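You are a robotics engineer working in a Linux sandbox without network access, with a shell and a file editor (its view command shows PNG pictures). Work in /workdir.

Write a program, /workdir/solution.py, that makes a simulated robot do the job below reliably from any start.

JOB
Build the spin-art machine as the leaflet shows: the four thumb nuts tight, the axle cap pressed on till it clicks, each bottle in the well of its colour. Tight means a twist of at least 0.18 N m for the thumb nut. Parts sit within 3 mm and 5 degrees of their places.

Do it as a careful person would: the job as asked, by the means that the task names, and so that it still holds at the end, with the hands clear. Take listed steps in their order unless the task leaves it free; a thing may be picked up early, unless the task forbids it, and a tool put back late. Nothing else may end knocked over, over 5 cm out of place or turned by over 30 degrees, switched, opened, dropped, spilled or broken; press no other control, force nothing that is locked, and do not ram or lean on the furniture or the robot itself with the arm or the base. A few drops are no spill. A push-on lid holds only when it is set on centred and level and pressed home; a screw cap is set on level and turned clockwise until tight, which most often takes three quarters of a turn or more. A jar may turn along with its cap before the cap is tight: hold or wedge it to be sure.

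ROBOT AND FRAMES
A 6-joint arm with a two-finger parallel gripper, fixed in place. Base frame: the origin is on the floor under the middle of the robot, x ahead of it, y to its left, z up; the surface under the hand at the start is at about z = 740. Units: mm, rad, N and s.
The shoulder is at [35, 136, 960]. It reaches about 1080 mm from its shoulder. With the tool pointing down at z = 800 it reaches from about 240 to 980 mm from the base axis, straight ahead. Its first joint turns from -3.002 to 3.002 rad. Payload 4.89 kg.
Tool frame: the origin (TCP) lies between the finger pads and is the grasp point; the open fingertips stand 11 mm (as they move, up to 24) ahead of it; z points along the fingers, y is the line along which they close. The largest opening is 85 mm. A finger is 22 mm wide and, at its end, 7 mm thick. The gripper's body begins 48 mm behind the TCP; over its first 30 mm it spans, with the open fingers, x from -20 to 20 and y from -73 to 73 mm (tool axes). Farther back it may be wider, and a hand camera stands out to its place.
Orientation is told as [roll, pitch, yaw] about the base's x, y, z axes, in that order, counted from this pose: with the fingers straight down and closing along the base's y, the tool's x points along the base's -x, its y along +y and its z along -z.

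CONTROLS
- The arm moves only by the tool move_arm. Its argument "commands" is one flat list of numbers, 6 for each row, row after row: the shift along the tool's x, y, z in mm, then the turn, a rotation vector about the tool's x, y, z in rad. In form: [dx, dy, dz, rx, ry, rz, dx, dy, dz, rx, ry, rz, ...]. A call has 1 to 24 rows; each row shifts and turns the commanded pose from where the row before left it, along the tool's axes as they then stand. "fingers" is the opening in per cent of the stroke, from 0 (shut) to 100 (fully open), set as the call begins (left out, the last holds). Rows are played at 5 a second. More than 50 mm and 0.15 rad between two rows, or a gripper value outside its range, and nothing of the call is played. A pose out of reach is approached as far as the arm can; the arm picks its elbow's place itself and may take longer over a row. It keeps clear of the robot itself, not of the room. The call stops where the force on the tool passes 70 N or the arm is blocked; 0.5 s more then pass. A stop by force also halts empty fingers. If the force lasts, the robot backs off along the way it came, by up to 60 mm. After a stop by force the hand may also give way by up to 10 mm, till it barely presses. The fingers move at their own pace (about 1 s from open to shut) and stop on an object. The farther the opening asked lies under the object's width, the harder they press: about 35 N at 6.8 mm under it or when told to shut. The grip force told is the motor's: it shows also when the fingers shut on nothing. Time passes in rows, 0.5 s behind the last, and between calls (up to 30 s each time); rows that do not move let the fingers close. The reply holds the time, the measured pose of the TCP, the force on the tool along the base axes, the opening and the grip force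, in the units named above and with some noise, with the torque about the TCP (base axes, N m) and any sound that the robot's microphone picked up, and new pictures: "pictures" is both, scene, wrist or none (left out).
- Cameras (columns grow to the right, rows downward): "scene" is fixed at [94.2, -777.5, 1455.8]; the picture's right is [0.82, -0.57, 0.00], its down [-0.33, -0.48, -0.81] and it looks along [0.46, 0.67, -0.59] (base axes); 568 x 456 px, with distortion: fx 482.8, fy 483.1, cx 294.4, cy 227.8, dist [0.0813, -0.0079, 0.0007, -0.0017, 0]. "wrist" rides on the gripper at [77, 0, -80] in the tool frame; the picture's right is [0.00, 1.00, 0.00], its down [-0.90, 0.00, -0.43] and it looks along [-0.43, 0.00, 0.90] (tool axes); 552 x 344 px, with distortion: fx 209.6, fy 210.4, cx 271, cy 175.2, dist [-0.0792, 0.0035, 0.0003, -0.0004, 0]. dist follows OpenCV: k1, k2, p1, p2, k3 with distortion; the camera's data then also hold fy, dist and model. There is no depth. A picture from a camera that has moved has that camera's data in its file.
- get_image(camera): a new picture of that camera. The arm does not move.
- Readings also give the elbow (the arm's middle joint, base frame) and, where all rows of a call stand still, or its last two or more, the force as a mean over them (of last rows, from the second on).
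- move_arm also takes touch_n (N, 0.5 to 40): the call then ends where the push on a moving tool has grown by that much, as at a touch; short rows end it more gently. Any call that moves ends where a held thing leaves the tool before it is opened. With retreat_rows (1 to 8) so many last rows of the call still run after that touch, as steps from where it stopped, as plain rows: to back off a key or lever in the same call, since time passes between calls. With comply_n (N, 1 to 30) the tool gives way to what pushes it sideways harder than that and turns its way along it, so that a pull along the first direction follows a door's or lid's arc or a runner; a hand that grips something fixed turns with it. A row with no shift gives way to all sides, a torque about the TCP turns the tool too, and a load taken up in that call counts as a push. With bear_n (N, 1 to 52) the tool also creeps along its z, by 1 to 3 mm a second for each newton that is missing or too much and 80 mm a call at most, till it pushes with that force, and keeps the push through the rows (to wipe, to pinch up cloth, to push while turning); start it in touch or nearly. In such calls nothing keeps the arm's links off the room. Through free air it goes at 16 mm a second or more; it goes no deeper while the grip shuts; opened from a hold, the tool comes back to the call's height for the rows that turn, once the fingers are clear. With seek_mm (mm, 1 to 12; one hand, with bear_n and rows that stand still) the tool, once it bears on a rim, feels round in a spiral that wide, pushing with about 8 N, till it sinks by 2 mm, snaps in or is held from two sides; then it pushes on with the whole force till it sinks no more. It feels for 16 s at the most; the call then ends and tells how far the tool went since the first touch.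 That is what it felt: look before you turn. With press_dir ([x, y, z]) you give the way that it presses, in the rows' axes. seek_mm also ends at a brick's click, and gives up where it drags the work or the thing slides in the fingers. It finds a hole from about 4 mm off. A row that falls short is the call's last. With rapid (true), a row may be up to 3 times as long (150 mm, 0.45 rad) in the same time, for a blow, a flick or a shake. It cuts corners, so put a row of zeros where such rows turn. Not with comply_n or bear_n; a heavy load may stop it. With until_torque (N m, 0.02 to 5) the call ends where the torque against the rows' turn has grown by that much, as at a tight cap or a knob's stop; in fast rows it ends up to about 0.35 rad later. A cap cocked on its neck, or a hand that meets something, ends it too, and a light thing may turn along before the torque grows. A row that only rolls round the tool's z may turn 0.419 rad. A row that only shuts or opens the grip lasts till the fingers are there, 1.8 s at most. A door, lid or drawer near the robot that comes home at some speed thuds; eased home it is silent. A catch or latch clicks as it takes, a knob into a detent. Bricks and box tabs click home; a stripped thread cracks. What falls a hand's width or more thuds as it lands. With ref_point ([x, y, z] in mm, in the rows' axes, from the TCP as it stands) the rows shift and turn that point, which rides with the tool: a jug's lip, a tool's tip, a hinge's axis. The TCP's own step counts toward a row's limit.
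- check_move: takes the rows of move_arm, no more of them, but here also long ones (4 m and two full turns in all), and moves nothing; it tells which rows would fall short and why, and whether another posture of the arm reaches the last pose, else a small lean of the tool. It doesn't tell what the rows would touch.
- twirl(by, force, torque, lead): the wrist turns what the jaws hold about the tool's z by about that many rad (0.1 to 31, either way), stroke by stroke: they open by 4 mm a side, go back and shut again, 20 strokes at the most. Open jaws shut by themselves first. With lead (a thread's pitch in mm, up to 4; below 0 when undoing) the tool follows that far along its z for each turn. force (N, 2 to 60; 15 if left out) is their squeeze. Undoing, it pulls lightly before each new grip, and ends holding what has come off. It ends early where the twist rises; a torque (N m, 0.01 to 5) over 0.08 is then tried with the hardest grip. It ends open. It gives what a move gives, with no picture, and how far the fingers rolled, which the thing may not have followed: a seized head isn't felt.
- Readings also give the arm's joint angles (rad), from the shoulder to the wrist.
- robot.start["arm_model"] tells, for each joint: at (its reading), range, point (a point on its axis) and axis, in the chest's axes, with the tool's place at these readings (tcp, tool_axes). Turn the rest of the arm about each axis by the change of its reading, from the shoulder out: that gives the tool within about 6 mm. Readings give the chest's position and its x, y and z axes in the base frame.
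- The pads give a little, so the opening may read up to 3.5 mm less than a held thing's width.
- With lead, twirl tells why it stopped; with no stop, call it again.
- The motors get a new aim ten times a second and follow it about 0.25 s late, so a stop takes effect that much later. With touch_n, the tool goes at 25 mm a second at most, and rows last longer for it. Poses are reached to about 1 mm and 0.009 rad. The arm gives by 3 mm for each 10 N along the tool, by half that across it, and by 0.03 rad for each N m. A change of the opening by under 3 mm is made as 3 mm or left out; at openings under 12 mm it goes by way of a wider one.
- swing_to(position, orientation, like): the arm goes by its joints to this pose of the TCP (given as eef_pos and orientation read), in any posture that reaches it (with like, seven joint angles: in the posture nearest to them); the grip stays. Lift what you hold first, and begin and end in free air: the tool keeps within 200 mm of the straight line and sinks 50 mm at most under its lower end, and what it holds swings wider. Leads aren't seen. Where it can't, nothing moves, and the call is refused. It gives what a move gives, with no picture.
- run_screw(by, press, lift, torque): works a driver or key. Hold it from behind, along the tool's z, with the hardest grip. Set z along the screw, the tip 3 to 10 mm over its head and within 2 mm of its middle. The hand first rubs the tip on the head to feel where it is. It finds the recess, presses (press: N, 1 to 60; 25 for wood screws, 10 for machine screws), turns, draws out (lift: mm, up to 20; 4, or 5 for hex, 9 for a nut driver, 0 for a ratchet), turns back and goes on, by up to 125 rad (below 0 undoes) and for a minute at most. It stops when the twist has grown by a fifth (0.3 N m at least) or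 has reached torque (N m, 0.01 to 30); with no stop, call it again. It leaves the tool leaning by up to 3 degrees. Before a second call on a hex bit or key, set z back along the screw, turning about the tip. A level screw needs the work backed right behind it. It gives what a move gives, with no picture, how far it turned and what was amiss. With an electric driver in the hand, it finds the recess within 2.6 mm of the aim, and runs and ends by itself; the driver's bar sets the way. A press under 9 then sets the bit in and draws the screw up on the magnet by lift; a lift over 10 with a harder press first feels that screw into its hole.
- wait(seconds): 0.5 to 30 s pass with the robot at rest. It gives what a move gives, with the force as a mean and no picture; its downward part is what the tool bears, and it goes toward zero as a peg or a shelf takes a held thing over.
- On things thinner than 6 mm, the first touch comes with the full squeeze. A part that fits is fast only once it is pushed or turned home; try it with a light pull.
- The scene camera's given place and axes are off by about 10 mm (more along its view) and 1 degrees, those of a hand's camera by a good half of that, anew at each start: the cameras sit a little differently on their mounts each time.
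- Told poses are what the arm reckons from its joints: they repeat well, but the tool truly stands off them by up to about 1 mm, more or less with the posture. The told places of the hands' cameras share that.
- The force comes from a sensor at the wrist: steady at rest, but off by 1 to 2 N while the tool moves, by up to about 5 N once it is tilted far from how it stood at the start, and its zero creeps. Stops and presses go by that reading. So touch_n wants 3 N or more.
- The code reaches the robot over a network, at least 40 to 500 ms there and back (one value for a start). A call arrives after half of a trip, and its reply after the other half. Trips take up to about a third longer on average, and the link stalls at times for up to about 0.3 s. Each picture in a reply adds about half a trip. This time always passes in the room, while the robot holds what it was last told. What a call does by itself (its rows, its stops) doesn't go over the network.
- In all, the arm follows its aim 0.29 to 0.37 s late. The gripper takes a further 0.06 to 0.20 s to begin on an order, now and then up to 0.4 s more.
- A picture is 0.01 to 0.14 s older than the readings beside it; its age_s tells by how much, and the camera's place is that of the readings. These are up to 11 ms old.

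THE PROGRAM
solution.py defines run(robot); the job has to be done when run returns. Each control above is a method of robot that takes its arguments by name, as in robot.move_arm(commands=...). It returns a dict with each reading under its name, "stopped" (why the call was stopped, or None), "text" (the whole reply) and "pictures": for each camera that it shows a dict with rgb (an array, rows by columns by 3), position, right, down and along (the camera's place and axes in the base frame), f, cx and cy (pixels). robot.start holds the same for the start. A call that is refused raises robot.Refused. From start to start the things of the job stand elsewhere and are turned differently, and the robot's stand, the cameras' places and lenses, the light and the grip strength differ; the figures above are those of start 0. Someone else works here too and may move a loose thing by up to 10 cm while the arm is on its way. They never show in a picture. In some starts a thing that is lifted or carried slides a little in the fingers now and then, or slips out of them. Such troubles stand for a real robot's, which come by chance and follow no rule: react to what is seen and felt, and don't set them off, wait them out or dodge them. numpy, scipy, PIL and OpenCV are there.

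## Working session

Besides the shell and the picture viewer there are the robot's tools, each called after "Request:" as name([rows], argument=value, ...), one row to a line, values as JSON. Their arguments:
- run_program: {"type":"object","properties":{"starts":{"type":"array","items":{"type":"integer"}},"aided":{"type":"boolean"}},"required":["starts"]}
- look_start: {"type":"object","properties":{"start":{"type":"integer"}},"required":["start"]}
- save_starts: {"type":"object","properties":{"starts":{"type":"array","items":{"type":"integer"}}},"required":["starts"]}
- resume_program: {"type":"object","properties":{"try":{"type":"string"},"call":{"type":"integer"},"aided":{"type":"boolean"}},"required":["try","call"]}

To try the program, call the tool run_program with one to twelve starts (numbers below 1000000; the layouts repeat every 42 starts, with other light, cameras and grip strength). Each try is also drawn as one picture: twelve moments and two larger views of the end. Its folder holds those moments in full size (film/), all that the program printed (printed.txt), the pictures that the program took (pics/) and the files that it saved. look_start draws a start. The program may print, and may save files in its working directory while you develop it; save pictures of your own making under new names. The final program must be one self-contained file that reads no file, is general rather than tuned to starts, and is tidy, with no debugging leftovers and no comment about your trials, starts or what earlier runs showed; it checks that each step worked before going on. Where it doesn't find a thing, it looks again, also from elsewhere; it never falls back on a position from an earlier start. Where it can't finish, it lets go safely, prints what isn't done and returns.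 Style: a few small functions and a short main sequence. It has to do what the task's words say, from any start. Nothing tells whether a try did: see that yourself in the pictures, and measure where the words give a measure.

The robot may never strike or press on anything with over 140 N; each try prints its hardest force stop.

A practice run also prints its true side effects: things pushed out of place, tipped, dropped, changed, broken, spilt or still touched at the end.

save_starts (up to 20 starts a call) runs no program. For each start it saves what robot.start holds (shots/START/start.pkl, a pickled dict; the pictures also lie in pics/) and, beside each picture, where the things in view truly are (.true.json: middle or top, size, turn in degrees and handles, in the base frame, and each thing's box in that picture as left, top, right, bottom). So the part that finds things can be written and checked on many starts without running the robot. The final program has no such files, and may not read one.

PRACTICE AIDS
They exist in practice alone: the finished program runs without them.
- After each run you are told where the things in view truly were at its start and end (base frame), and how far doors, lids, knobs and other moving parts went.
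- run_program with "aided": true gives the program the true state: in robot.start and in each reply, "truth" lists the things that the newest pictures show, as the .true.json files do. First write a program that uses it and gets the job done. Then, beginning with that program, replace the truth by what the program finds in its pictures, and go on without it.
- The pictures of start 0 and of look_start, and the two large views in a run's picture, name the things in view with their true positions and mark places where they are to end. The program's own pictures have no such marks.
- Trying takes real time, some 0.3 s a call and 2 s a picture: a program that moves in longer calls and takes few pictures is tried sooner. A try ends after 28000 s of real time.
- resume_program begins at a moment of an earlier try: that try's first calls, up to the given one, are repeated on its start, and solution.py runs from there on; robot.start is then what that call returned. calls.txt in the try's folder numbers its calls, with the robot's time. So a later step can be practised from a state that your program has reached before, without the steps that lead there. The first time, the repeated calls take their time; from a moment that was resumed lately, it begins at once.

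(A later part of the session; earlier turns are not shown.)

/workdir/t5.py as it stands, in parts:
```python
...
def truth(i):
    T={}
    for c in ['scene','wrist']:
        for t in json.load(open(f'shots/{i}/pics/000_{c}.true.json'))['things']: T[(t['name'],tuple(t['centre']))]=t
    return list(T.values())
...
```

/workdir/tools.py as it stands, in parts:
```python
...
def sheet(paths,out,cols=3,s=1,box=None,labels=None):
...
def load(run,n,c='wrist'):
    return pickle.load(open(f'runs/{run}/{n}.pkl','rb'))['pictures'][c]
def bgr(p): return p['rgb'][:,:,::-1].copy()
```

View /workdir/v/a.png

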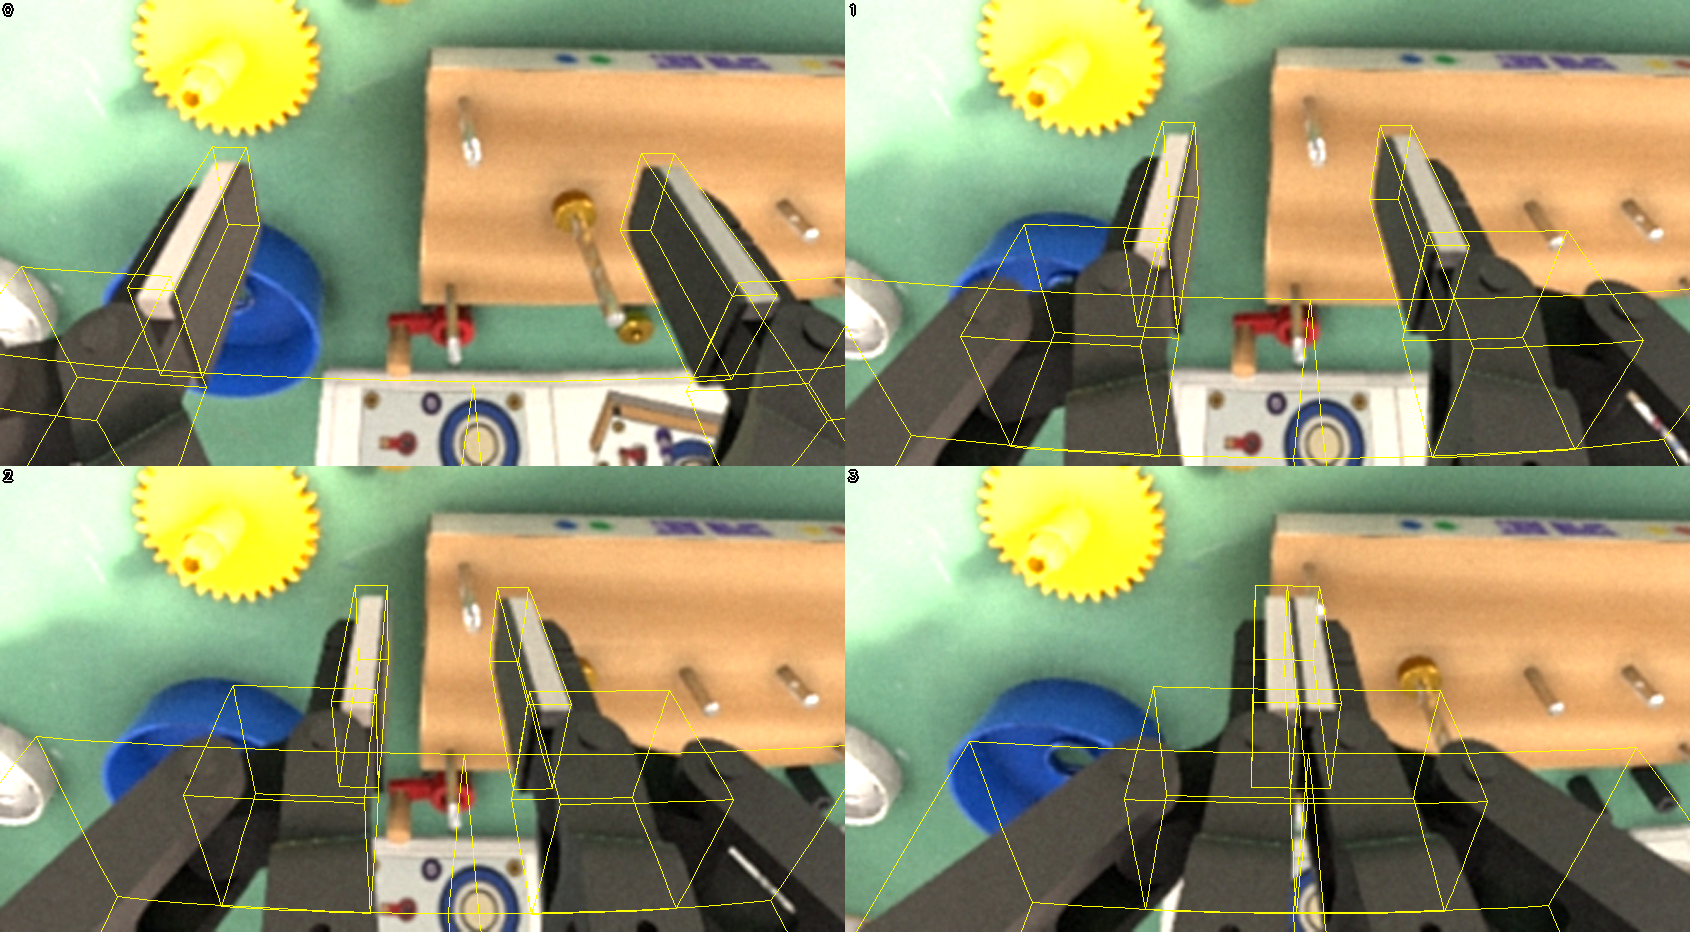

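```bash
cd /workdir && ls && cat lib0.py && cat vis0.py
```

```text
exp
fx.pkl
lib0.py
pics
runs
shots
solution.py
start0
t1.py
t2.py
t3.py
t4.py
t5.py
t6.py
tools.py
v
vis0.py
import numpy as np, cv2, pickle
from scipy.spatial.transform import Rotation as Rot
R0=np.diag([-1.,1,-1])
def rot(yaw=0,pitch=0,roll=0): return Rot.from_euler('xyz',[roll,pitch,yaw]).as_matrix()@R0
class Arm:
    def __init__(s,robot):
        s.robot=robot; s.take(robot.start); s.cp,s.cR=s.p.copy(),s.R.copy(); s.n=0
    def take(s,r):
        s.r=r; s.p=np.array(r['eef_pos'],float); o=r['orientation']; s.R=rot(o[2],o[1],o[0]); return r
    def rows(s,p0,R0_,p,R,step=45,astep=0.14):
        rv=Rot.from_matrix(R0_.T@R).as_rotvec()
        n=max(1,int(np.ceil(max(np.linalg.norm(p-p0)/step,np.linalg.norm(rv)/astep))))
        out=[];Rc=R0_
        for i in range(n):
            out.append(list(Rc.T@(p-p0)/n)+list(rv/n)); Rc=Rc@Rot.from_rotvec(rv/n).as_matrix()
        return out
    def go(s,p=None,R=None,step=45,astep=0.14,still=0,**k):
        p=s.p if p is None else np.array(p,float); R=s.R if R is None else R
        rows=s.rows(s.p,s.R,p,R,step,astep)+[[0]*6]*still
        while rows:
            part,rows=rows[:24],rows[24:]
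            kk=dict(k)
            if rows: kk.pop('pictures',None)
            r=s.take(s.robot.move_arm(commands=[float(v) for row in part for v in row],**kk))
            if r['stopped']: print('STOP',r['stopped']); break
        return r
    def cam_pose(s,pos,at,yaw=0):
        pos=np.array(pos,float);d=np.array(at,float)-pos
        h=np.hypot(d[0],d[1])
        if h>1: yaw=np.arctan2(d[1],d[0])
        pitch=-(np.arctan2(h,-d[2])-0.4457)
        R=rot(yaw,pitch)
        return pos-R@[77,0,-80],R
    def save(s,name,r=None):
        r=r or s.r
        pickle.dump({k:v for k,v in r.items()},open(f'{name}.pkl','wb'))
def ray(c,uv):
    K=np.array([[c['f'],0,c['cx']],[0,c.get('fy',c['f']),c['cy']],[0,0,1.]])
    n=cv2.undistortPointsIter(np.array(uv,float).reshape(-1,1,2),K,np.array(c['dist'],float),None,None,(3,50,1e-6)).reshape(-1,2)
    return n[:,:1]*c['right']+n[:,1:]*c['down']+np.array(c['along'])
def onplane(c,uv,z):
    d=ray(c,uv);p=np.array(c['position']);return p+d*((z-p[2])/d[:,2:])
def proj(c,P):
    q=(np.array(P,float).reshape(-1,3)-c['position'])@np.array([c['right'],c['down'],c['along']]).T
    x,y=q[:,0]/q[:,2],q[:,1]/q[:,2];k1,k2,p1,p2,k3=c['dist'];r=x*x+y*y;g=1+k1*r+k2*r*r+k3*r**3
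    return np.c_[c['cx']+c['f']*(x*g+2*p1*x*y+p2*(r+2*x*x)),c['cy']+c.get('fy',c['f'])*(y*g+p1*(r+2*y*y)+2*p2*x*y)]
import numpy as np, cv2
from scipy.spatial.transform import Rotation as Rot
from scipy.optimize import least_squares
from scipy.ndimage import map_coordinates
class View:
    def __init__(s,pic,fix=np.zeros(6)):
        s.pic=pic; s.img=pic['rgb'].astype(np.float32)
        s.K=np.array([[pic['f'],0,pic['cx']],[0,pic.get('fy',pic['f']),pic['cy']],[0,0,1.]]); s.dist=np.array(pic['dist'],float)
        s.set(fix)
    def set(s,fix):
        A=Rot.from_matrix(np.array([s.pic['right'],s.pic['down'],s.pic['along']])).as_matrix()
        s.eye=np.array(s.pic['position'])+fix[:3]@A; s.axes=Rot.from_rotvec(np.array(fix[3:6])/100).as_matrix()@A; return s
    def project(s,P):
        q=(np.asarray(P,float)-s.eye)@s.axes.T
        z=np.maximum(q[...,2],1e-3)
        x,y=q[...,0]/z,q[...,1]/z;k1,k2,p1,p2,k3=s.dist;r=np.minimum(x*x+y*y,4.5);g=1+k1*r+k2*r*r+k3*r**3
        return np.stack([s.K[0,2]+s.K[0,0]*(x*g+2*p1*x*y+p2*(r+2*x*x)),s.K[1,2]+s.K[1,1]*(y*g+p1*(r+2*y*y)+2*p2*x*y)],-1)
    def rays(s,uv):
        n=cv2.undistortPointsIter(np.array(uv,float).reshape(-1,1,2),s.K,s.dist,None,None,(3,50,1e-4)).reshape(-1,2)
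        return np.c_[n,np.ones(len(n))]@s.axes
    def on_plane(s,uv,z):
        d=s.rays(uv);return s.eye+d*((z-s.eye[2])/d[:,2:])
    def sample(s,uv,img=None):
        img=s.img if img is None else img
        sh=uv.shape[:-1]; u=uv.reshape(-1,2)[:,::-1].T
        if img.ndim==2: return map_coordinates(img,u,order=1,mode='nearest').reshape(sh)
        return np.stack([map_coordinates(img[...,c],u,order=1,mode='nearest') for c in range(img.shape[2])],-1).reshape(sh+(img.shape[2],))
    def inside(s,uv,m=3):
        return (uv[...,0]>m)&(uv[...,0]<s.img.shape[1]-1-m)&(uv[...,1]>m)&(uv[...,1]<s.img.shape[0]-1-m)
def rz(a): return np.array([[np.cos(a),-np.sin(a),0],[np.sin(a),np.cos(a),0],[0,0,1]])
def board(W=80,L=140):
    P=[];N=[]
    for s in (-1,1):
        for y in np.arange(-132,133,4): P.append((s*W,y,0));N.append((s,0,0))
        for x in np.arange(-72,73,4): P.append((x,s*L,0));N.append((0,s,0))
    return np.array(P,float),np.array(N,float)
def normals(v,P,N):
    uv=v.project(P);T=np.cross(N,[0,0,1]);t=v.project(P+T*.2)-uv;n=np.c_[t[:,1],-t[:,0]];n/=np.linalg.norm(n,axis=1)[:,None]
    n*=np.sign(((v.project(P+N*.2)-uv)*n).sum(1))[:,None]
    return uv,n
def wood_edges(v,P,N,reach):
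    uv,n=normals(v,P,N)
    s=np.arange(-reach-4,reach+4.01,0.5)
    c=v.sample(uv[:,None]+n[:,None]*s[None,:,None])
    w=(c[...,0]-c[...,1]); q=w/(c[...,0]+c[...,1]+10)
    d=w[:,:-4]-w[:,4:]; d=d[:,6:-6]; s2=s[8:-8]
    ok=(q[:,:-16]>0.03)&(q[:,16:]<-0.06)&(c[:,16:,2]<c[:,16:,1])
    k=np.argmax(d*ok,1);i=np.arange(len(P));good=ok[i,k]&(((v.eye-P)*N).sum(1)<-2)&v.inside(uv,reach+4)&(k>0)&(k<len(s2)-1)
    k=np.clip(k,1,len(s2)-2);a,b,c_=d[i,k-1],d[i,k],d[i,k+1]
    off=s2[k]+0.5*np.clip(0.5*(a-c_)/np.minimum(a-2*b+c_,-1e-6),-1,1)
    return uv+n*off[:,None],n,good
def calibrate(pics,xy,free=(),z=762,W=80,L=140,verbose=False):
    V=[View(p) for p in pics]
    x=np.r_[np.zeros(6),xy,0,0,z,W,L]
    idx=list(range(10))+list(free)
    def world(x):
        P,N=board(x[11],x[12]);R=rz(x[8]/100);return P@R.T+[x[6],x[7],x[10]],N@R.T
    for reach in (20,10,4,2.5):
        P,N=world(x);E=[wood_edges(v.set(x),P,N,reach) for v in V]
        def res(y,split=False):
            xx=x.copy();xx[idx]=y;P,N=world(xx)
            r=[(((v.set(xx).project(P)-e)*n).sum(1)+xx[9])[g] for v,(e,n,g) in zip(V,E)]
            return r if split else np.concatenate(r+[xx[:6]*0.02,xx[9:10]*0.5])
        o=least_squares(res,x[idx],loss='soft_l1',f_scale=max(0.3,reach/10));x[idx]=o.x
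    r=res(o.x,True)
    return x,[(len(a),round(float(np.median(abs(a))),2)) for a in r]

def radius(t,a):
    r,n=t[0],t[4] if len(t)>4 else 0
    if n==0: return np.full(np.shape(a),r)
    u=np.abs((a*n/2/np.pi+0.5)%1-0.5)
    if n==6: return r/np.cos(u*np.pi/3)
    return np.interp(u,[0.09,0.2,0.33],[r,r-2.8,r-6.3])
def outline(shape,pose,eye):
    """shape: tubes (r, r_in, z0, z1, n)"""
    c=np.array([pose[0],pose[1],pose[2]]);R=rz(pose[3]);e=(eye-c)@R
    P=[];T=[];I=[]
    for k,t in enumerate(shape):
        n=t[4] if len(t)>4 else 0
        a=np.linspace(0,2*np.pi,int(max(36,t[0]*(4 if n<7 else 12))),endpoint=False)+0.01
        def ring(r,a,z): return np.c_[r*np.cos(a),r*np.sin(a),np.full(len(a),z)]
        for j,(f,z) in enumerate([(lambda a:radius(t,a),t[3]),(lambda a:radius(t,a),t[2]),(lambda a:t[1]+0*a,t[3])]):
            if j==2 and t[1]<=0: continue
            p=ring(f(a),a,z);P.append(p);T.append(ring(f(a+1e-3),a+1e-3,z)-p);I+=[k*4+j]*len(a)
        d=np.hypot(e[0],e[1])
        if n==0 and d>t[0]:
            z=np.arange(t[2]+1,t[3]-0.9,1.5)
            for sg in(-1,1):
                b=np.arctan2(e[1],e[0])+sg*np.arccos(t[0]/d)
                P.append(np.c_[np.full(len(z),t[0]*np.cos(b)),np.full(len(z),t[0]*np.sin(b)),z]);T.append(np.tile([0,0,1.],(len(z),1)));I+=[k*4+3]*len(z)
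    P=np.vstack(P);T=np.vstack(T);T/=np.linalg.norm(T,axis=1)[:,None]
    d=e-P;d/=np.linalg.norm(d,axis=1)[:,None]
    Q=P[:,None]+d[:,None]*np.r_[0.7:10:0.7,10:100:1.5][None,:,None]
    rr=np.hypot(Q[...,0],Q[...,1]);aa=np.arctan2(Q[...,1],Q[...,0]);vis=np.ones(len(P),bool)
    for t in shape: vis&=~((rr<radius(t,aa)-0.15)&(rr>t[1]+0.15)&(Q[...,2]>t[2])&(Q[...,2]<t[3])).any(1)
    return P@R.T+c,T@R.T,vis,np.array(I)
def px_normals(v,P,T):
    uv=v.project(P);t=v.project(P+T*.2)-uv;n=np.c_[t[:,1],-t[:,0]];return uv,n/np.maximum(np.linalg.norm(n,axis=1),1e-9)[:,None]
def grad_edges(v,P,T,reach):
    uv,n=px_normals(v,P,T)
    s=np.arange(-reach-1,reach+1.01,0.5)
    c=v.sample(uv[:,None]+n[:,None]*s[None,:,None],cv2.GaussianBlur(v.img,(0,0),0.7))
    d=np.linalg.norm(c[:,:-2]-c[:,2:],axis=2);s2=s[1:-1]
    k=np.argmax(d,1);i=np.arange(len(P));good=v.inside(uv,reach+2)&(k>0)&(k<len(s2)-1)
    k=np.clip(k,1,len(s2)-2);a,b,c_=d[i,k-1],d[i,k],d[i,k+1]
    off=s2[k]+0.5*np.clip(0.5*(a-c_)/np.minimum(a-2*b+c_,-1e-6),-1,1)
    return uv+n*off[:,None],n,good*np.clip(b/15,0,1)
def draw(v,P,s=5,w=None,col=(0,255,255)):
    uv=v.project(P);lo=np.maximum(uv.min(0)-8,0).astype(int);hi=np.minimum(uv.max(0)+8,[551,343]).astype(int)
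    if w: s=min(w/(hi-lo).max(),9)
    im=v.img[lo[1]:hi[1],lo[0]:hi[0],::-1];im=np.clip(im*min(2.5,240/np.percentile(im,99)),0,255).astype(np.uint8)
    im=cv2.resize(im,None,fx=s,fy=s,interpolation=cv2.INTER_CUBIC)
    for p in uv: cv2.circle(im,tuple(np.round(((p-lo+0.5)*s-0.5)*4).astype(int)),2,col,-1,cv2.LINE_AA,2)
    return im
```

```bash
cd /workdir && cat tools.py t5.py exp/e4.py && cat t2.py && ls runs && cat shots/0/pics/*true.json | head -c 3000
```

```text
import cv2, numpy as np, pickle, json, glob, os
def up(path, out, s=3, box=None):
    im=cv2.imread(path)
    if box: im=im[box[1]:box[3], box[0]:box[2]]
    cv2.imwrite(out, cv2.resize(im,None,fx=s,fy=s,interpolation=cv2.INTER_CUBIC))
def sheet(paths,out,cols=3,s=1,box=None,labels=None):
    ims=[]
    for i,p in enumerate(paths):
        im=cv2.imread(p) if isinstance(p,str) else p
        if box: im=im[box[1]:box[3], box[0]:box[2]]
        im=cv2.resize(im,None,fx=s,fy=s,interpolation=cv2.INTER_CUBIC)
        t=labels[i] if labels else (p[-30:] if isinstance(p,str) else str(i))
        cv2.putText(im,t,(3,14),0,0.45,(0,0,0),3);cv2.putText(im,t,(3,14),0,0.45,(255,255,255),1)
        ims.append(im)
    h=max(i.shape[0] for i in ims);w=max(i.shape[1] for i in ims)
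    rows=(len(ims)+cols-1)//cols
    o=np.zeros((rows*h,cols*w,3),np.uint8)
    for i,im in enumerate(ims):
        o[i//cols*h:i//cols*h+im.shape[0], i%cols*w:i%cols*w+im.shape[1]]=im
    cv2.imwrite(out,o)
def load(run,n,c='wrist'):
    return pickle.load(open(f'runs/{run}/{n}.pkl','rb'))['pictures'][c]
def bgr(p): return p['rgb'][:,:,::-1].copy()
from vis0 import *
from tools import *
import collections,warnings
warnings.simplefilter('ignore')
np.set_printoptions(precision=2,suppress=True,linewidth=200)
def truth(i):
    T={}
    for c in ['scene','wrist']:
        for t in json.load(open(f'shots/{i}/pics/000_{c}.true.json'))['things']: T[(t['name'],tuple(t['centre']))]=t
    return list(T.values())
def feats(img):
    im=cv2.GaussianBlur(img,(0,0),0.8)+6
    L=np.log(im);f=np.dstack([L[...,0]-L[...,1],L[...,2]-L[...,1],L[...,1]])
    g=(f[...,0]<-0.12)&(f[...,1]<0.05)&(im[...,1]>45)
    m=np.median(f[g],0)
    g&=(abs(f[...,0]-m[0])<0.14)&(abs(f[...,1]-m[1])<0.12)
    w=g.astype(np.float32)
    loc=(cv2.GaussianBlur(f*w[...,None],(0,0),14)+m*1e-3)/(cv2.GaussianBlur(w,(0,0),14)[...,None]+1e-3)
    return f-loc,m
if __name__=='__main__':
  S=collections.defaultdict(list);FX={}
  for i in range(12):
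    run=f'008_start{i}';xy=eval(open(f'runs/{run}/printed.txt').readline())[0]
    pics=[load(run,f'c{k}') for k in range(5)]+[load(run,f's{k}') for k in range(6)]
    x,r=calibrate(pics,xy,z=768);FX[i]=x
    for p in pics:
        v=View(p,x);f,m=feats(v.img);S['table_abs'].append(m[None])
        def add(n,P):
            uv=v.project(np.array(P,float));ok=v.inside(uv,6)&((uv[:,1]<200))
            if ok.all(): S[n].append(v.sample(uv,f))
        a=np.arange(8)*np.pi/4
        ring=lambda c,r,z:np.c_[c[0]+r*np.cos(a),c[1]+r*np.sin(a),np.full(8,740+z)]
        add('wood',ring(x[6:8]+[0,30],45,28))
        for t in truth(i):
            c=t['centre'];n=t['name']
            for nn,r,z in {'spindle gear':[('spindle',10,8),('spindle',2,40)],'double gear':[('green',28,8)],'crank gear':[('yellow',28,8)],'spacer':[('spacer_top',6,32),('spacer_side',3,14)],'splash guard':[('blue',40,5)],'turntable':[('turn',20,8),('turn_rim',44.5,20)],'round canvas':[('canvas',18,16)],'thumb nut':[('nut',8,13)],'dropper bottle':[('bottle',4,10)],'gear cover':[('cover',25,4)]}.get(n,[]):
                add(nn,ring(c,r,z))
            if n=='gear cover':
                R=rz(np.radians(t['yaw']))[:2,:2]
                add('purple',ring(c[:2]+R@[21,-59.5],15.5,20));add('orange',ring(c[:2]+R@[21,59.5],15.5,20));add('ring',ring(c[:2]+R@[61,0],14.5,13))
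            if n in('spacer','thumb nut'): add('table_near',ring(c,32,0))
  pickle.dump(FX,open('fx.pkl','wb'))
  for k,v in S.items():
    v=np.vstack(v);print(f'{k:12s}',len(v),*[np.percentile(v[:,j],[3,15,50,85,97]) for j in range(3)])
def find_base(c):
    im=cv2.GaussianBlur(c['rgb'].astype(np.float32),(0,0),1)+8
    u=np.log(im[...,0]/im[...,1]);v=np.log(im[...,2]/im[...,1])
    g=(u<-0.15)&(v<-0.02)&(im[...,1]>50)
    u=u-np.median(u[g]);v=v-np.median(v[g])
    m=((u>0.45)&(u<0.95)&(v<0.02)&(v>-0.5)).astype(np.uint8)
    m=cv2.morphologyEx(m,cv2.MORPH_OPEN,np.ones((7,7)))
    n,l,st,ce=cv2.connectedComponentsWithStats(m)
    k=1+np.argmax(st[1:,4]);vv,uu=np.nonzero(l==k)
    P=onplane(c,np.c_[uu,vv],762)[:,:2].astype(np.float32)
    return cv2.minAreaRect(P)
def run(robot):
    a=Arm(robot)
    a.go([560,130,1100],rot(0),still=1,pictures='wrist');a.save('home')
    rc=find_base(a.r['pictures']['wrist']);print(rc)
    bx,by=rc[0]
    k=0
    for dx,dy in [(-200,0),(-200,300),(50,330),(50,0),(50,-330),(-200,-300)]:
        p=np.array([bx+dx,by+dy,1020]);r=np.hypot(p[0]-60,p[1])
        if r>850: p[:2]=np.array([60,0])+(p[:2]-[60,0])*850/r
        a.go(p,rot(0),still=1,pictures='wrist');a.save(f's{k}');k+=1
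    for k,(dx,dy,z,yaw) in enumerate([(0,0,1000,0),(0,0,890,0),(0,0,890,1.3),(0,0,890,2.4),(0,0,890,-1.3)]):
        a.go([bx+dx,by+dy,z],rot(yaw),still=2,pictures='wrist');a.save(f'c{k}')
from vis0 import *
from tools import *
import sys
np.set_printoptions(precision=2,suppress=True,linewidth=200)
fix=np.array([-6.65,0.38,4.51,0.1,0.46,1.71])
def measure(names,mk,x,pose,yawn=0,run='006_start0',reaches=(4,3,2,2,1.5)):
    V=[View(load(run,n),fix) for n in names];x=np.array(x,float);pose=np.array(pose,float)
    if yawn:
        best=[]
        for a in np.linspace(0,2*np.pi/yawn,24,endpoint=False):
            pose[3]=a;P,T,vis,I=outline(mk(x),pose,V[0].eye);best.append((grad_edges(V[0],P[vis],T[vis],1)[2].mean(),a))
        pose[3]=max(best)[1]
    x0=x.copy()
    for it,reach in enumerate(reaches):
        sh=mk(x);D=[]
        for v in V:
            P,T,vis,I=outline(sh,pose,v.eye);D.append((P,I,vis,grad_edges(v,P[vis],T[vis],reach)))
        def res(y):
            s2=mk(y[3:]);r=[]
            for v,(P,I,vis,(e,n,w)) in zip(V,D):
                q=(P-pose[:3]);rr=np.hypot(q[:,0],q[:,1]);r2=rr.copy();z=q[:,2].copy()
                for k,(t0,t1) in enumerate(zip(sh,s2)):
                    for j in range(4):
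                        m=I==k*4+j;r2[m]+=(t1[1]-t0[1]) if j==2 else (t1[0]-t0[0])
                        if j<3: z[m]=t1[2] if j==1 else t1[3]
                q=np.c_[q[:,:2]*(r2/rr)[:,None],z]@rz(y[2]-pose[3]).T+[y[0],y[1],pose[2]]
                r.append(((v.project(q[vis])-e)*n).sum(1)*w)
            return np.concatenate(r+[(y[3:]-x0)*(0.1 if it else 10),[(y[2]-pose[3])*(0.1 if yawn else 1e3)]])
        o=least_squares(res,np.r_[pose[:2],pose[3],x],loss='cauchy',f_scale=0.5);pose[:2]=o.x[:2];pose[3]=o.x[2];x=o.x[3:]
    print(names[0],pose[:2],np.degrees(pose[3]).round(1),x,np.median(abs(o.fun)).round(2))
    out=[]
    for v in V:
        P,T,vis,I=outline(mk(x),pose,v.eye);out.append(draw(v,P[vis],w=420))
    return out
N=lambda n:[f'{n}{k}' for k in range(3)]
if __name__=='__main__':
  ims=[]
  ims+=measure(N('spindle'),lambda x:[(x[0],0,0,x[1],12),(x[2],0,x[1],x[3]),(x[4],0,x[3],x[5],6)],[19.6,8,7.5,49,5,57],[382,-232,740,0],12)
  ims+=measure(N('double'),lambda x:[(x[0],0,0,x[1],28),(x[2],0,x[1],x[3],12),(x[4],x[6],x[3],x[5])],[42,8,19.6,17,9,30,4.5],[394,-378,740,0],4)
  ims+=measure(N('yellow'),lambda x:[(x[0],0,0,x[1],32),(x[2],0,x[1],x[3]),(x[4],x[6],x[3],x[5],6)],[47.5,8,10.5,36,8,51,4.5],[534,-203,740,0],2)
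  ims+=measure(N('turn'),lambda x:[(x[0],x[1],0,x[2]),(x[3],x[4],x[5],x[6]),(44,x[7],0,x[5])],[46,43,20,31,29,7,10,6],[740,-416,740,0])
  sheet(ims,'v/a.png',3)
  ims=[]
  ims+=measure(N('guard'),lambda x:[(x[0],x[1],0,x[2]),(x[3],x[4],0,x[5]),(66,20,0,2)],[68,65,40,20,18,7],[708,-229,740,0])
  ims+=measure(N('spacer'),lambda x:[(x[0],x[1],0,x[2])],[9,4,32],[444,40,740,0])
  ims+=measure(N('coverA'),lambda x:[(x[0],x[1],x[2],x[3])],[17,11,4,12],[688,320,740,0])
  ims+=measure(N('coverB'),lambda x:[(x[0],x[1],x[2],x[3])],[17,11,4,12],[566,320,740,0])
  sheet(ims,'v/b.png',3)
002_start1
005_start0
006_start0
007_start0
008_start0
008_start1
008_start10
008_start11
008_start2
008_start3
008_start4
008_start5
008_start6
008_start7
008_start8
008_start9
{"time_s": 0.0, "things": [{"name": "spindle gear", "centre": [382.0, -232.0, 769.0], "size": [40.0, 40.0, 58.0], "yaw": -68.0, "tilt": 0, "foot_top_z": [740.0, 797.0], "box": [242, 323, 264, 355]}, {"name": "double gear", "centre": [394.0, -378.0, 755.0], "size": [83.0, 83.0, 30.0], "yaw": -108.0, "tilt": 0, "foot_top_z": [740.0, 770.0], "box": [279, 376, 328, 422]}, {"name": "crank gear", "centre": [534.0, -203.0, 765.0], "size": [95.0, 95.0, 51.0], "yaw": -80.0, "tilt": 0, "foot_top_z": [740.0, 791.0], "box": [286, 284, 332, 322]}, {"name": "spacer", "centre": [492.0, 166.0, 756.0], "size": [18.0, 18.0, 32.0], "yaw": -46.0, "tilt": 0, "foot_top_z": [740.0, 772.0], "box": [205, 215, 213, 229]}, {"name": "spacer", "centre": [725.0, 175.0, 756.0], "size": [18.0, 18.0, 32.0], "yaw": -25.0, "tilt": 0, "foot_top_z": [740.0, 772.0], "box": [281, 187, 287, 200]}, {"name": "spacer", "centre": [444.0, 40.0, 756.0], "size": [18.0, 18.0, 32.0], "yaw": -56.0, "tilt": 0, "foot_top_z": [740.0, 772.0], "box": [211, 246, 220, 262]}, {"name":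 "spacer", "centre": [738.0, 129.0, 756.0], "size": [18.0, 18.0, 32.0], "yaw": 51.0, "tilt": 0, "foot_top_z": [740.0, 772.0], "box": [294, 192, 301, 206]}, {"name": "gear cover", "centre": [628.0, 320.0, 750.0], "size": [280.0, 160.0, 20.0], "yaw": 0.0, "tilt": 0, "foot_top_z": [740.0, 760.0], "box": [171, 162, 283, 213]}, {"name": "splash guard", "centre": [708.0, -229.0, 760.0], "size": [136.0, 136.0, 40.0], "yaw": -91.0, "tilt": 0, "foot_top_z": [740.0, 780.0], "box": [349, 247, 413, 300]}, {"name": "turntable", "centre": [740.0, -416.0, 750.0], "size": [92.0, 92.0, 20.0], "yaw": -172.0, "tilt": 0, "foot_top_z": [740.0, 760.0], "box": [432, 303, 484, 345]}, {"name": "round canvas", "centre": [391.0, 486.0, 748.0], "size": [56.0, 56.0, 16.0], "yaw": 91.0, "tilt": 0, "foot_top_z": [740.0, 756.0], "box": [115, 176, 137, 190]}, {"name": "crank", "centre": [737.0, -92.0, 760.0], "size": [59.0, 30.0, 40.0], "yaw": -84.0, "tilt": 0, "foot_top_z": [740.0, 780.0], "box": [338, 233, 360, 251]}, {"name": "dropper bottle", "centre": [821.0, 474.0, 780.0], "size": [27.0, 27.0, 80.0], "yaw": -117.0, "tilt": 0, "foot_top_z": [740.0, 820.0], "box": [253, 126, 262, 151]}, {"name": "dropper bottle", "centre": [353.0, 352.0, 780.0], "size": [27.0, 27.0, 80.0], "yaw": 142.0, "tilt": 0, "foot_top_z": [740.0, 820.0], "box": [121, 185, 135, 213]}, {"name": "thumb nut", "centre": [395.0, 143.0, 746.0], "size": [26.0, 26.0, 13.0], "yaw": -64.0, "tilt": 0, "foot_top_z": [740.0, 753.0], "box": [172, 238, 183, 247]}, {"name": "thumb nut", "centre": [453.0, -13.0, 746.0], "size": [26.0, 26.0, 13.0], "yaw": -129.0, "tilt": 0, "foot_top_z": [740.0, 753.0], "box": [225, 263, 236, 272]}]}{"time_s": 0.0, "things": [{"name": "spindle gear", "centre": [382.0, -232.0, 769.0], "size": [40.0, 40.0, 58.0],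 "yaw": -68.0, "tilt": 0, "foot_top_z": [740.0, 797.0], "box": [-31, 21, 19, 66]}, {"name": "double gear", "centre": [394.0, -378.0, 755.0], "size": [83.0, 8
```

View /workdir/start0/pics/000_scene.png

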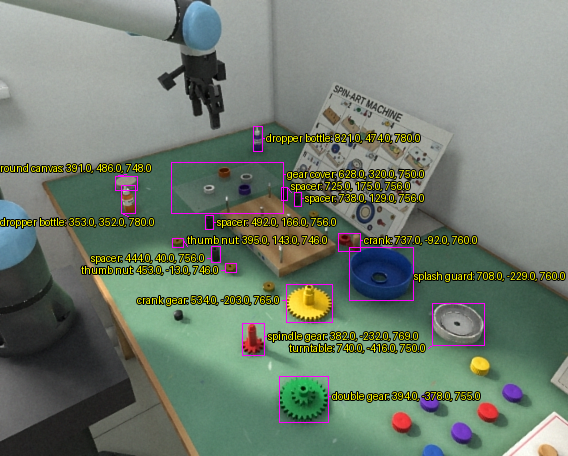

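```bash
cd /workdir && python -c "
from tools import *
sheet([bgr(load('008_start0',n)) for n in ['home','s0','s1','s2','s3','s4','s5','c0','c1']],'v/a.png',3,1,labels=['home','s0','s1','s2','s3','s4','s5','c0','c1'])
" && python - <<'E'
import json,glob,numpy as np,collections
from t5 import truth
S=collections.defaultdict(list)
for i in range(42):
    for t in truth(i):
        c=t['centre'];S[t['name']].append((np.hypot(c[0]-60,c[1]),c[0],c[1],t['tilt']))
for k,v in S.items():
    v=np.array(v);print(f'{k:16s}',len(v),'r',np.percentile(v[:,0],[0,10,50,75,90,100]).round(),'>900:',(v[:,0]>900).sum(),'x',v[:,1].min(),v[:,1].max(),'y',v[:,2].min(),v[:,2].max(),v[:,3].max())
E
```

```text
spindle gear     42 r [372. 426. 630. 734. 786. 830.] >900: 0 x 382.0 874.0 y -440.0 32.0 0.0
double gear      42 r [337. 443. 590. 675. 730. 813.] >900: 0 x 362.0 804.0 y -413.0 241.0 0.0
crank gear       42 r [316. 403. 524. 584. 648. 927.] >900: 1 x 337.0 909.0 y -373.0 152.0 0.0
spacer           167 r [ 386.  521.  796.  866.  959. 1054.] >900: 32 x 441.0 994.0 y -226.0 602.0 0.0
gear cover       42 r [496. 665. 780. 814. 853. 999.] >900: 1 x 406.0 941.0 y 301.0 620.0 0.0
splash guard     42 r [640. 689. 763. 814. 834. 954.] >900: 2 x 687.0 960.0 y -361.0 105.0 0.0
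turntable        42 r [ 445.  692.  842.  902.  939. 1028.] >900: 11 x 453.0 1029.0 y -425.0 -33.0 0.0
round canvas     42 r [ 491.  622.  871.  975. 1034. 1049.] >900: 19 x 370.0 991.0 y 381.0 747.0 0.0
crank            42 r [490. 682. 779. 833. 848. 991.] >900: 1 x 485.0 1037.0 y -323.0 293.0 0.0
dropper bottle   84 r [ 356.  527.  788.  898.  978. 1073.] >900: 21 x 306.0 1036.0 y 124.0 813.0 0.0
thumb nut        85 r [364. 420. 543. 645. 720. 882.] >900: 0 x 320.0 885.0 y -215.0 650.0 0.0
```

View /workdir/v/a.png

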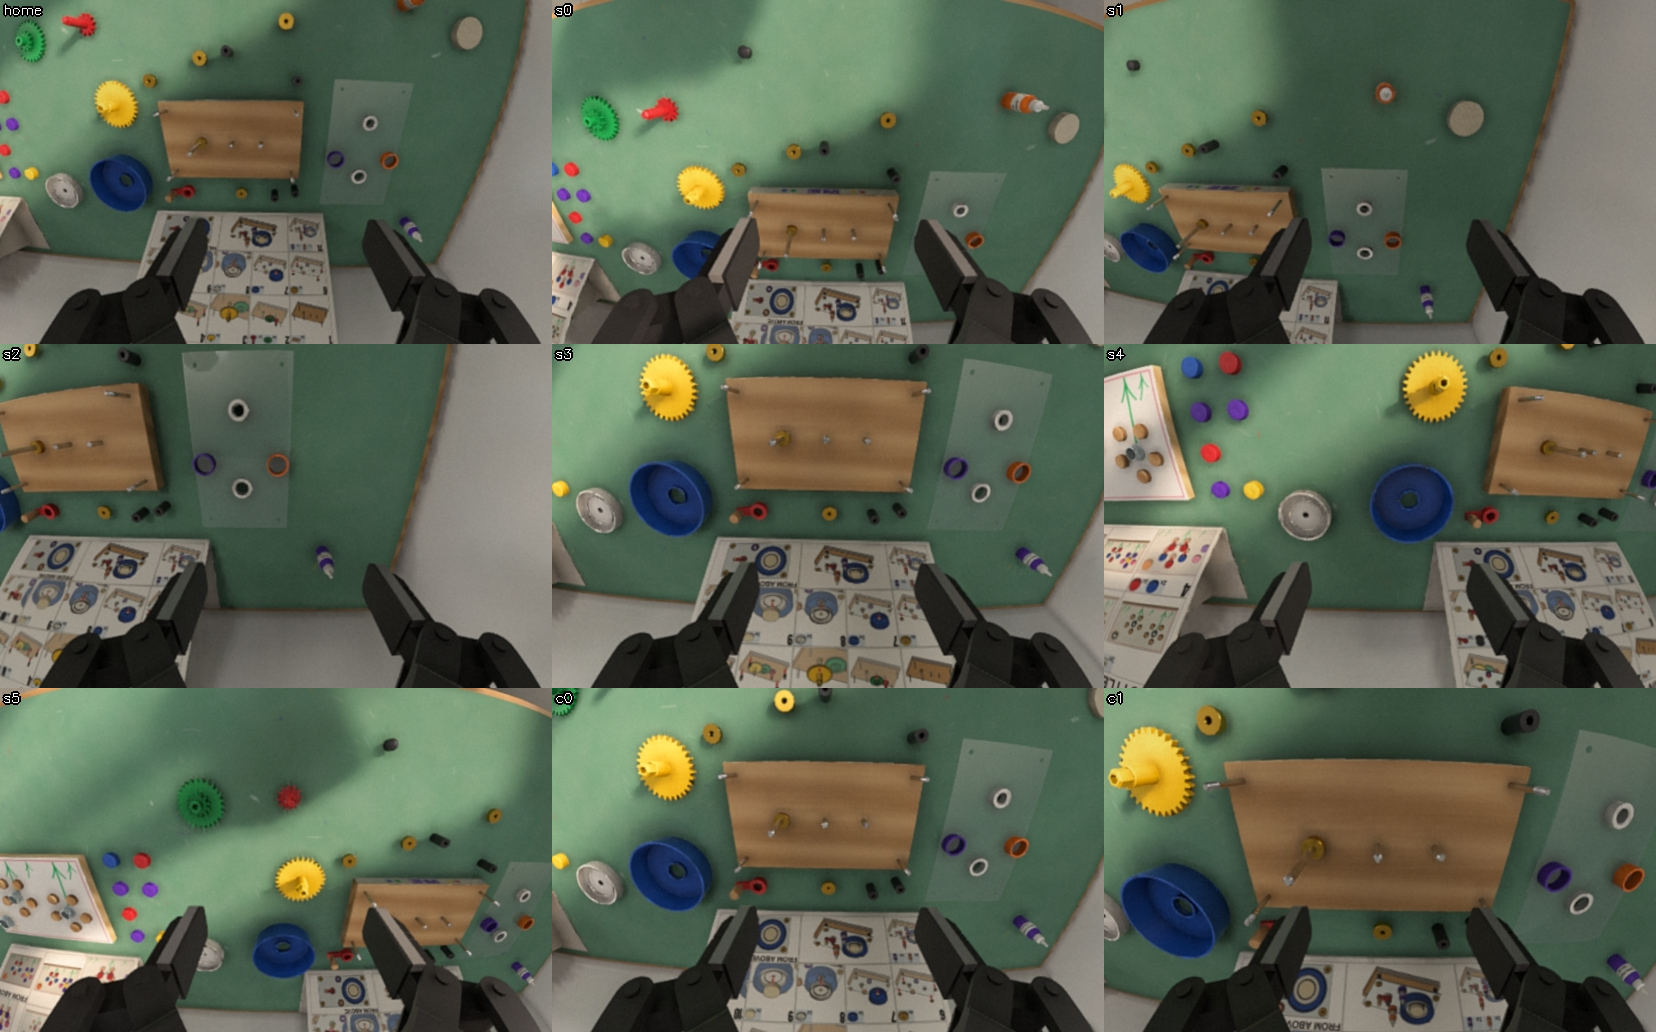

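```bash
cd /workdir && python - <<'E'
import pickle,numpy as np,json
np.set_printoptions(precision=2,suppress=True,linewidth=200)
for i in (0,5,17,35):
    s=pickle.load(open(f'shots/{i}/start.pkl','rb'))
    print(i,s['eef_pos'],s['orientation'],s['chest position'],s['width'])
print(s.keys());print(s['arm_model'])
print({k:v for k,v in s['pictures']['wrist'].items() if k!='rgb'})
E
ls runs/008_start0 runs/008_start0/pics | head -50; head -5 runs/008_start0/calls.txt | cut -c1-300; cat runs/008_start0/pics/001_wrist.json
```

```text
0 [539.7, 223.4, 1004.4] [0.004, -0.002, -0.005] [0.2, 0.0, 959.9] 85.0
5 [433.2, -15.8, 1025.0] [0.0, 0.002, 0.002] [-0.0, 0.1, 960.0] 85.3
17 [335.4, 404.2, 1073.9] [0.0, 0.0, 0.002] [0.1, -0.1, 960.0] 85.2
35 [429.7, 279.1, 1068.3] [0.0, 0.0, 0.0] [0.0, -0.0, 959.8] 85.2
dict_keys(['stopped', 'text', 'clock', 'eef_pos', 'orientation', 'ft_force', 'wrist_torque', 'width', 'gripper_force', 'joint angles', 'elbow', 'chest position', 'chest axes', 'pictures', 'arm_model'])
{'at': [0.35256, -0.09844, 0.0, 1.85563, 1.75755, 1.57062, 0.35203], 'range': [[-2.96706, 2.96706], [-1.65806, 1.95477], [0.0, 0.0], [0.03491, 2.86234], [-1.15192, 4.76475], [-2.96706, 2.96706], [-3.05433, 3.05433]], 'point': [[60.0, 0.0, 0.0], [12.3, 129.5, 0.0], [12.3, 129.5, 0.0], [18.4, -7.9, 422.9], [379.9, 125.2, 350.3], [336.0, 244.4, 350.3], [429.9, 278.9, 250.3]], 'axis': [[0.0, 0.0, 1.0], [-0.3454, 0.9385, 0.0], [0.0, 0.0, 0.0], [-0.3454, 0.9385, 0.0], [0.3454, -0.9385, 0.0], [-0.9385, -0.3454, -0.0004], [0.0003, 0.0003, -1.0]], 'slides': [False, False, False, False, False, False, False], 'tcp': [429.9, 279.0, 108.3], 'tool_axes': [[-1.0, -0.0007, -0.0003], [-0.0007, 1.0, 0.0003], [0.0003, 0.0003, -1.0]]}
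{'position': array([ 353.2,  279.9, 1146.7]), 'right': array([-0.,  1.,  0.]), 'down': array([0.9 , 0.  , 0.43]), 'along': array([ 0.43,  0.  , -0.9 ]), 'f': 209.6, 'cx': 271.0, 'cy': 175.2, 'fy': 210.4, 'dist': array([-0.08,  0.  ,  0.  , -0.  ,  0.  ]), 'model': 'radial', 'age_s': 0.035}
runs/008_start0:
c0.pkl
c1.pkl
c2.pkl
c3.pkl
c4.pkl
calls.txt
film
film.png
home.pkl
pics
printed.txt
s0.pkl
s1.pkl
s2.pkl
s3.pkl
s4.pkl
s5.pkl
solution.py

runs/008_start0/pics:
000_scene.json
000_scene.png
000_wrist.json
000_wrist.png
001_wrist.json
001_wrist.png
002_wrist.json
002_wrist.png
003_wrist.json
003_wrist.png
005_wrist.json
005_wrist.png
006_wrist.json
006_wrist.png
007_wrist.json
007_wrist.png
009_wrist.json
009_wrist.png
010_wrist.json
010_wrist.png
012_wrist.json
012_wrist.png
013_wrist.json
013_wrist.png
015_wrist.json
015_wrist.png
016_wrist.json
016_wrist.png
1 1.8 s move_arm
2 3.9 s move_arm
3 6.3 s move_arm
4 8.6 s move_arm
5 11.2 s move_arm
{"position": [483.7, 129.3, 1178.9], "right": [0.0052, 1.0, 0.0029], "down": [0.9019, -0.0059, 0.4319], "along": [0.4319, 0.0003, -0.9019], "f": 209.6, "cx": 271.0, "cy": 175.2, "fy": 210.4, "dist": [-0.0792, 0.0035, 0.0003, -0.0004, 0], "model": "radial", "age_s": 0.048}
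```

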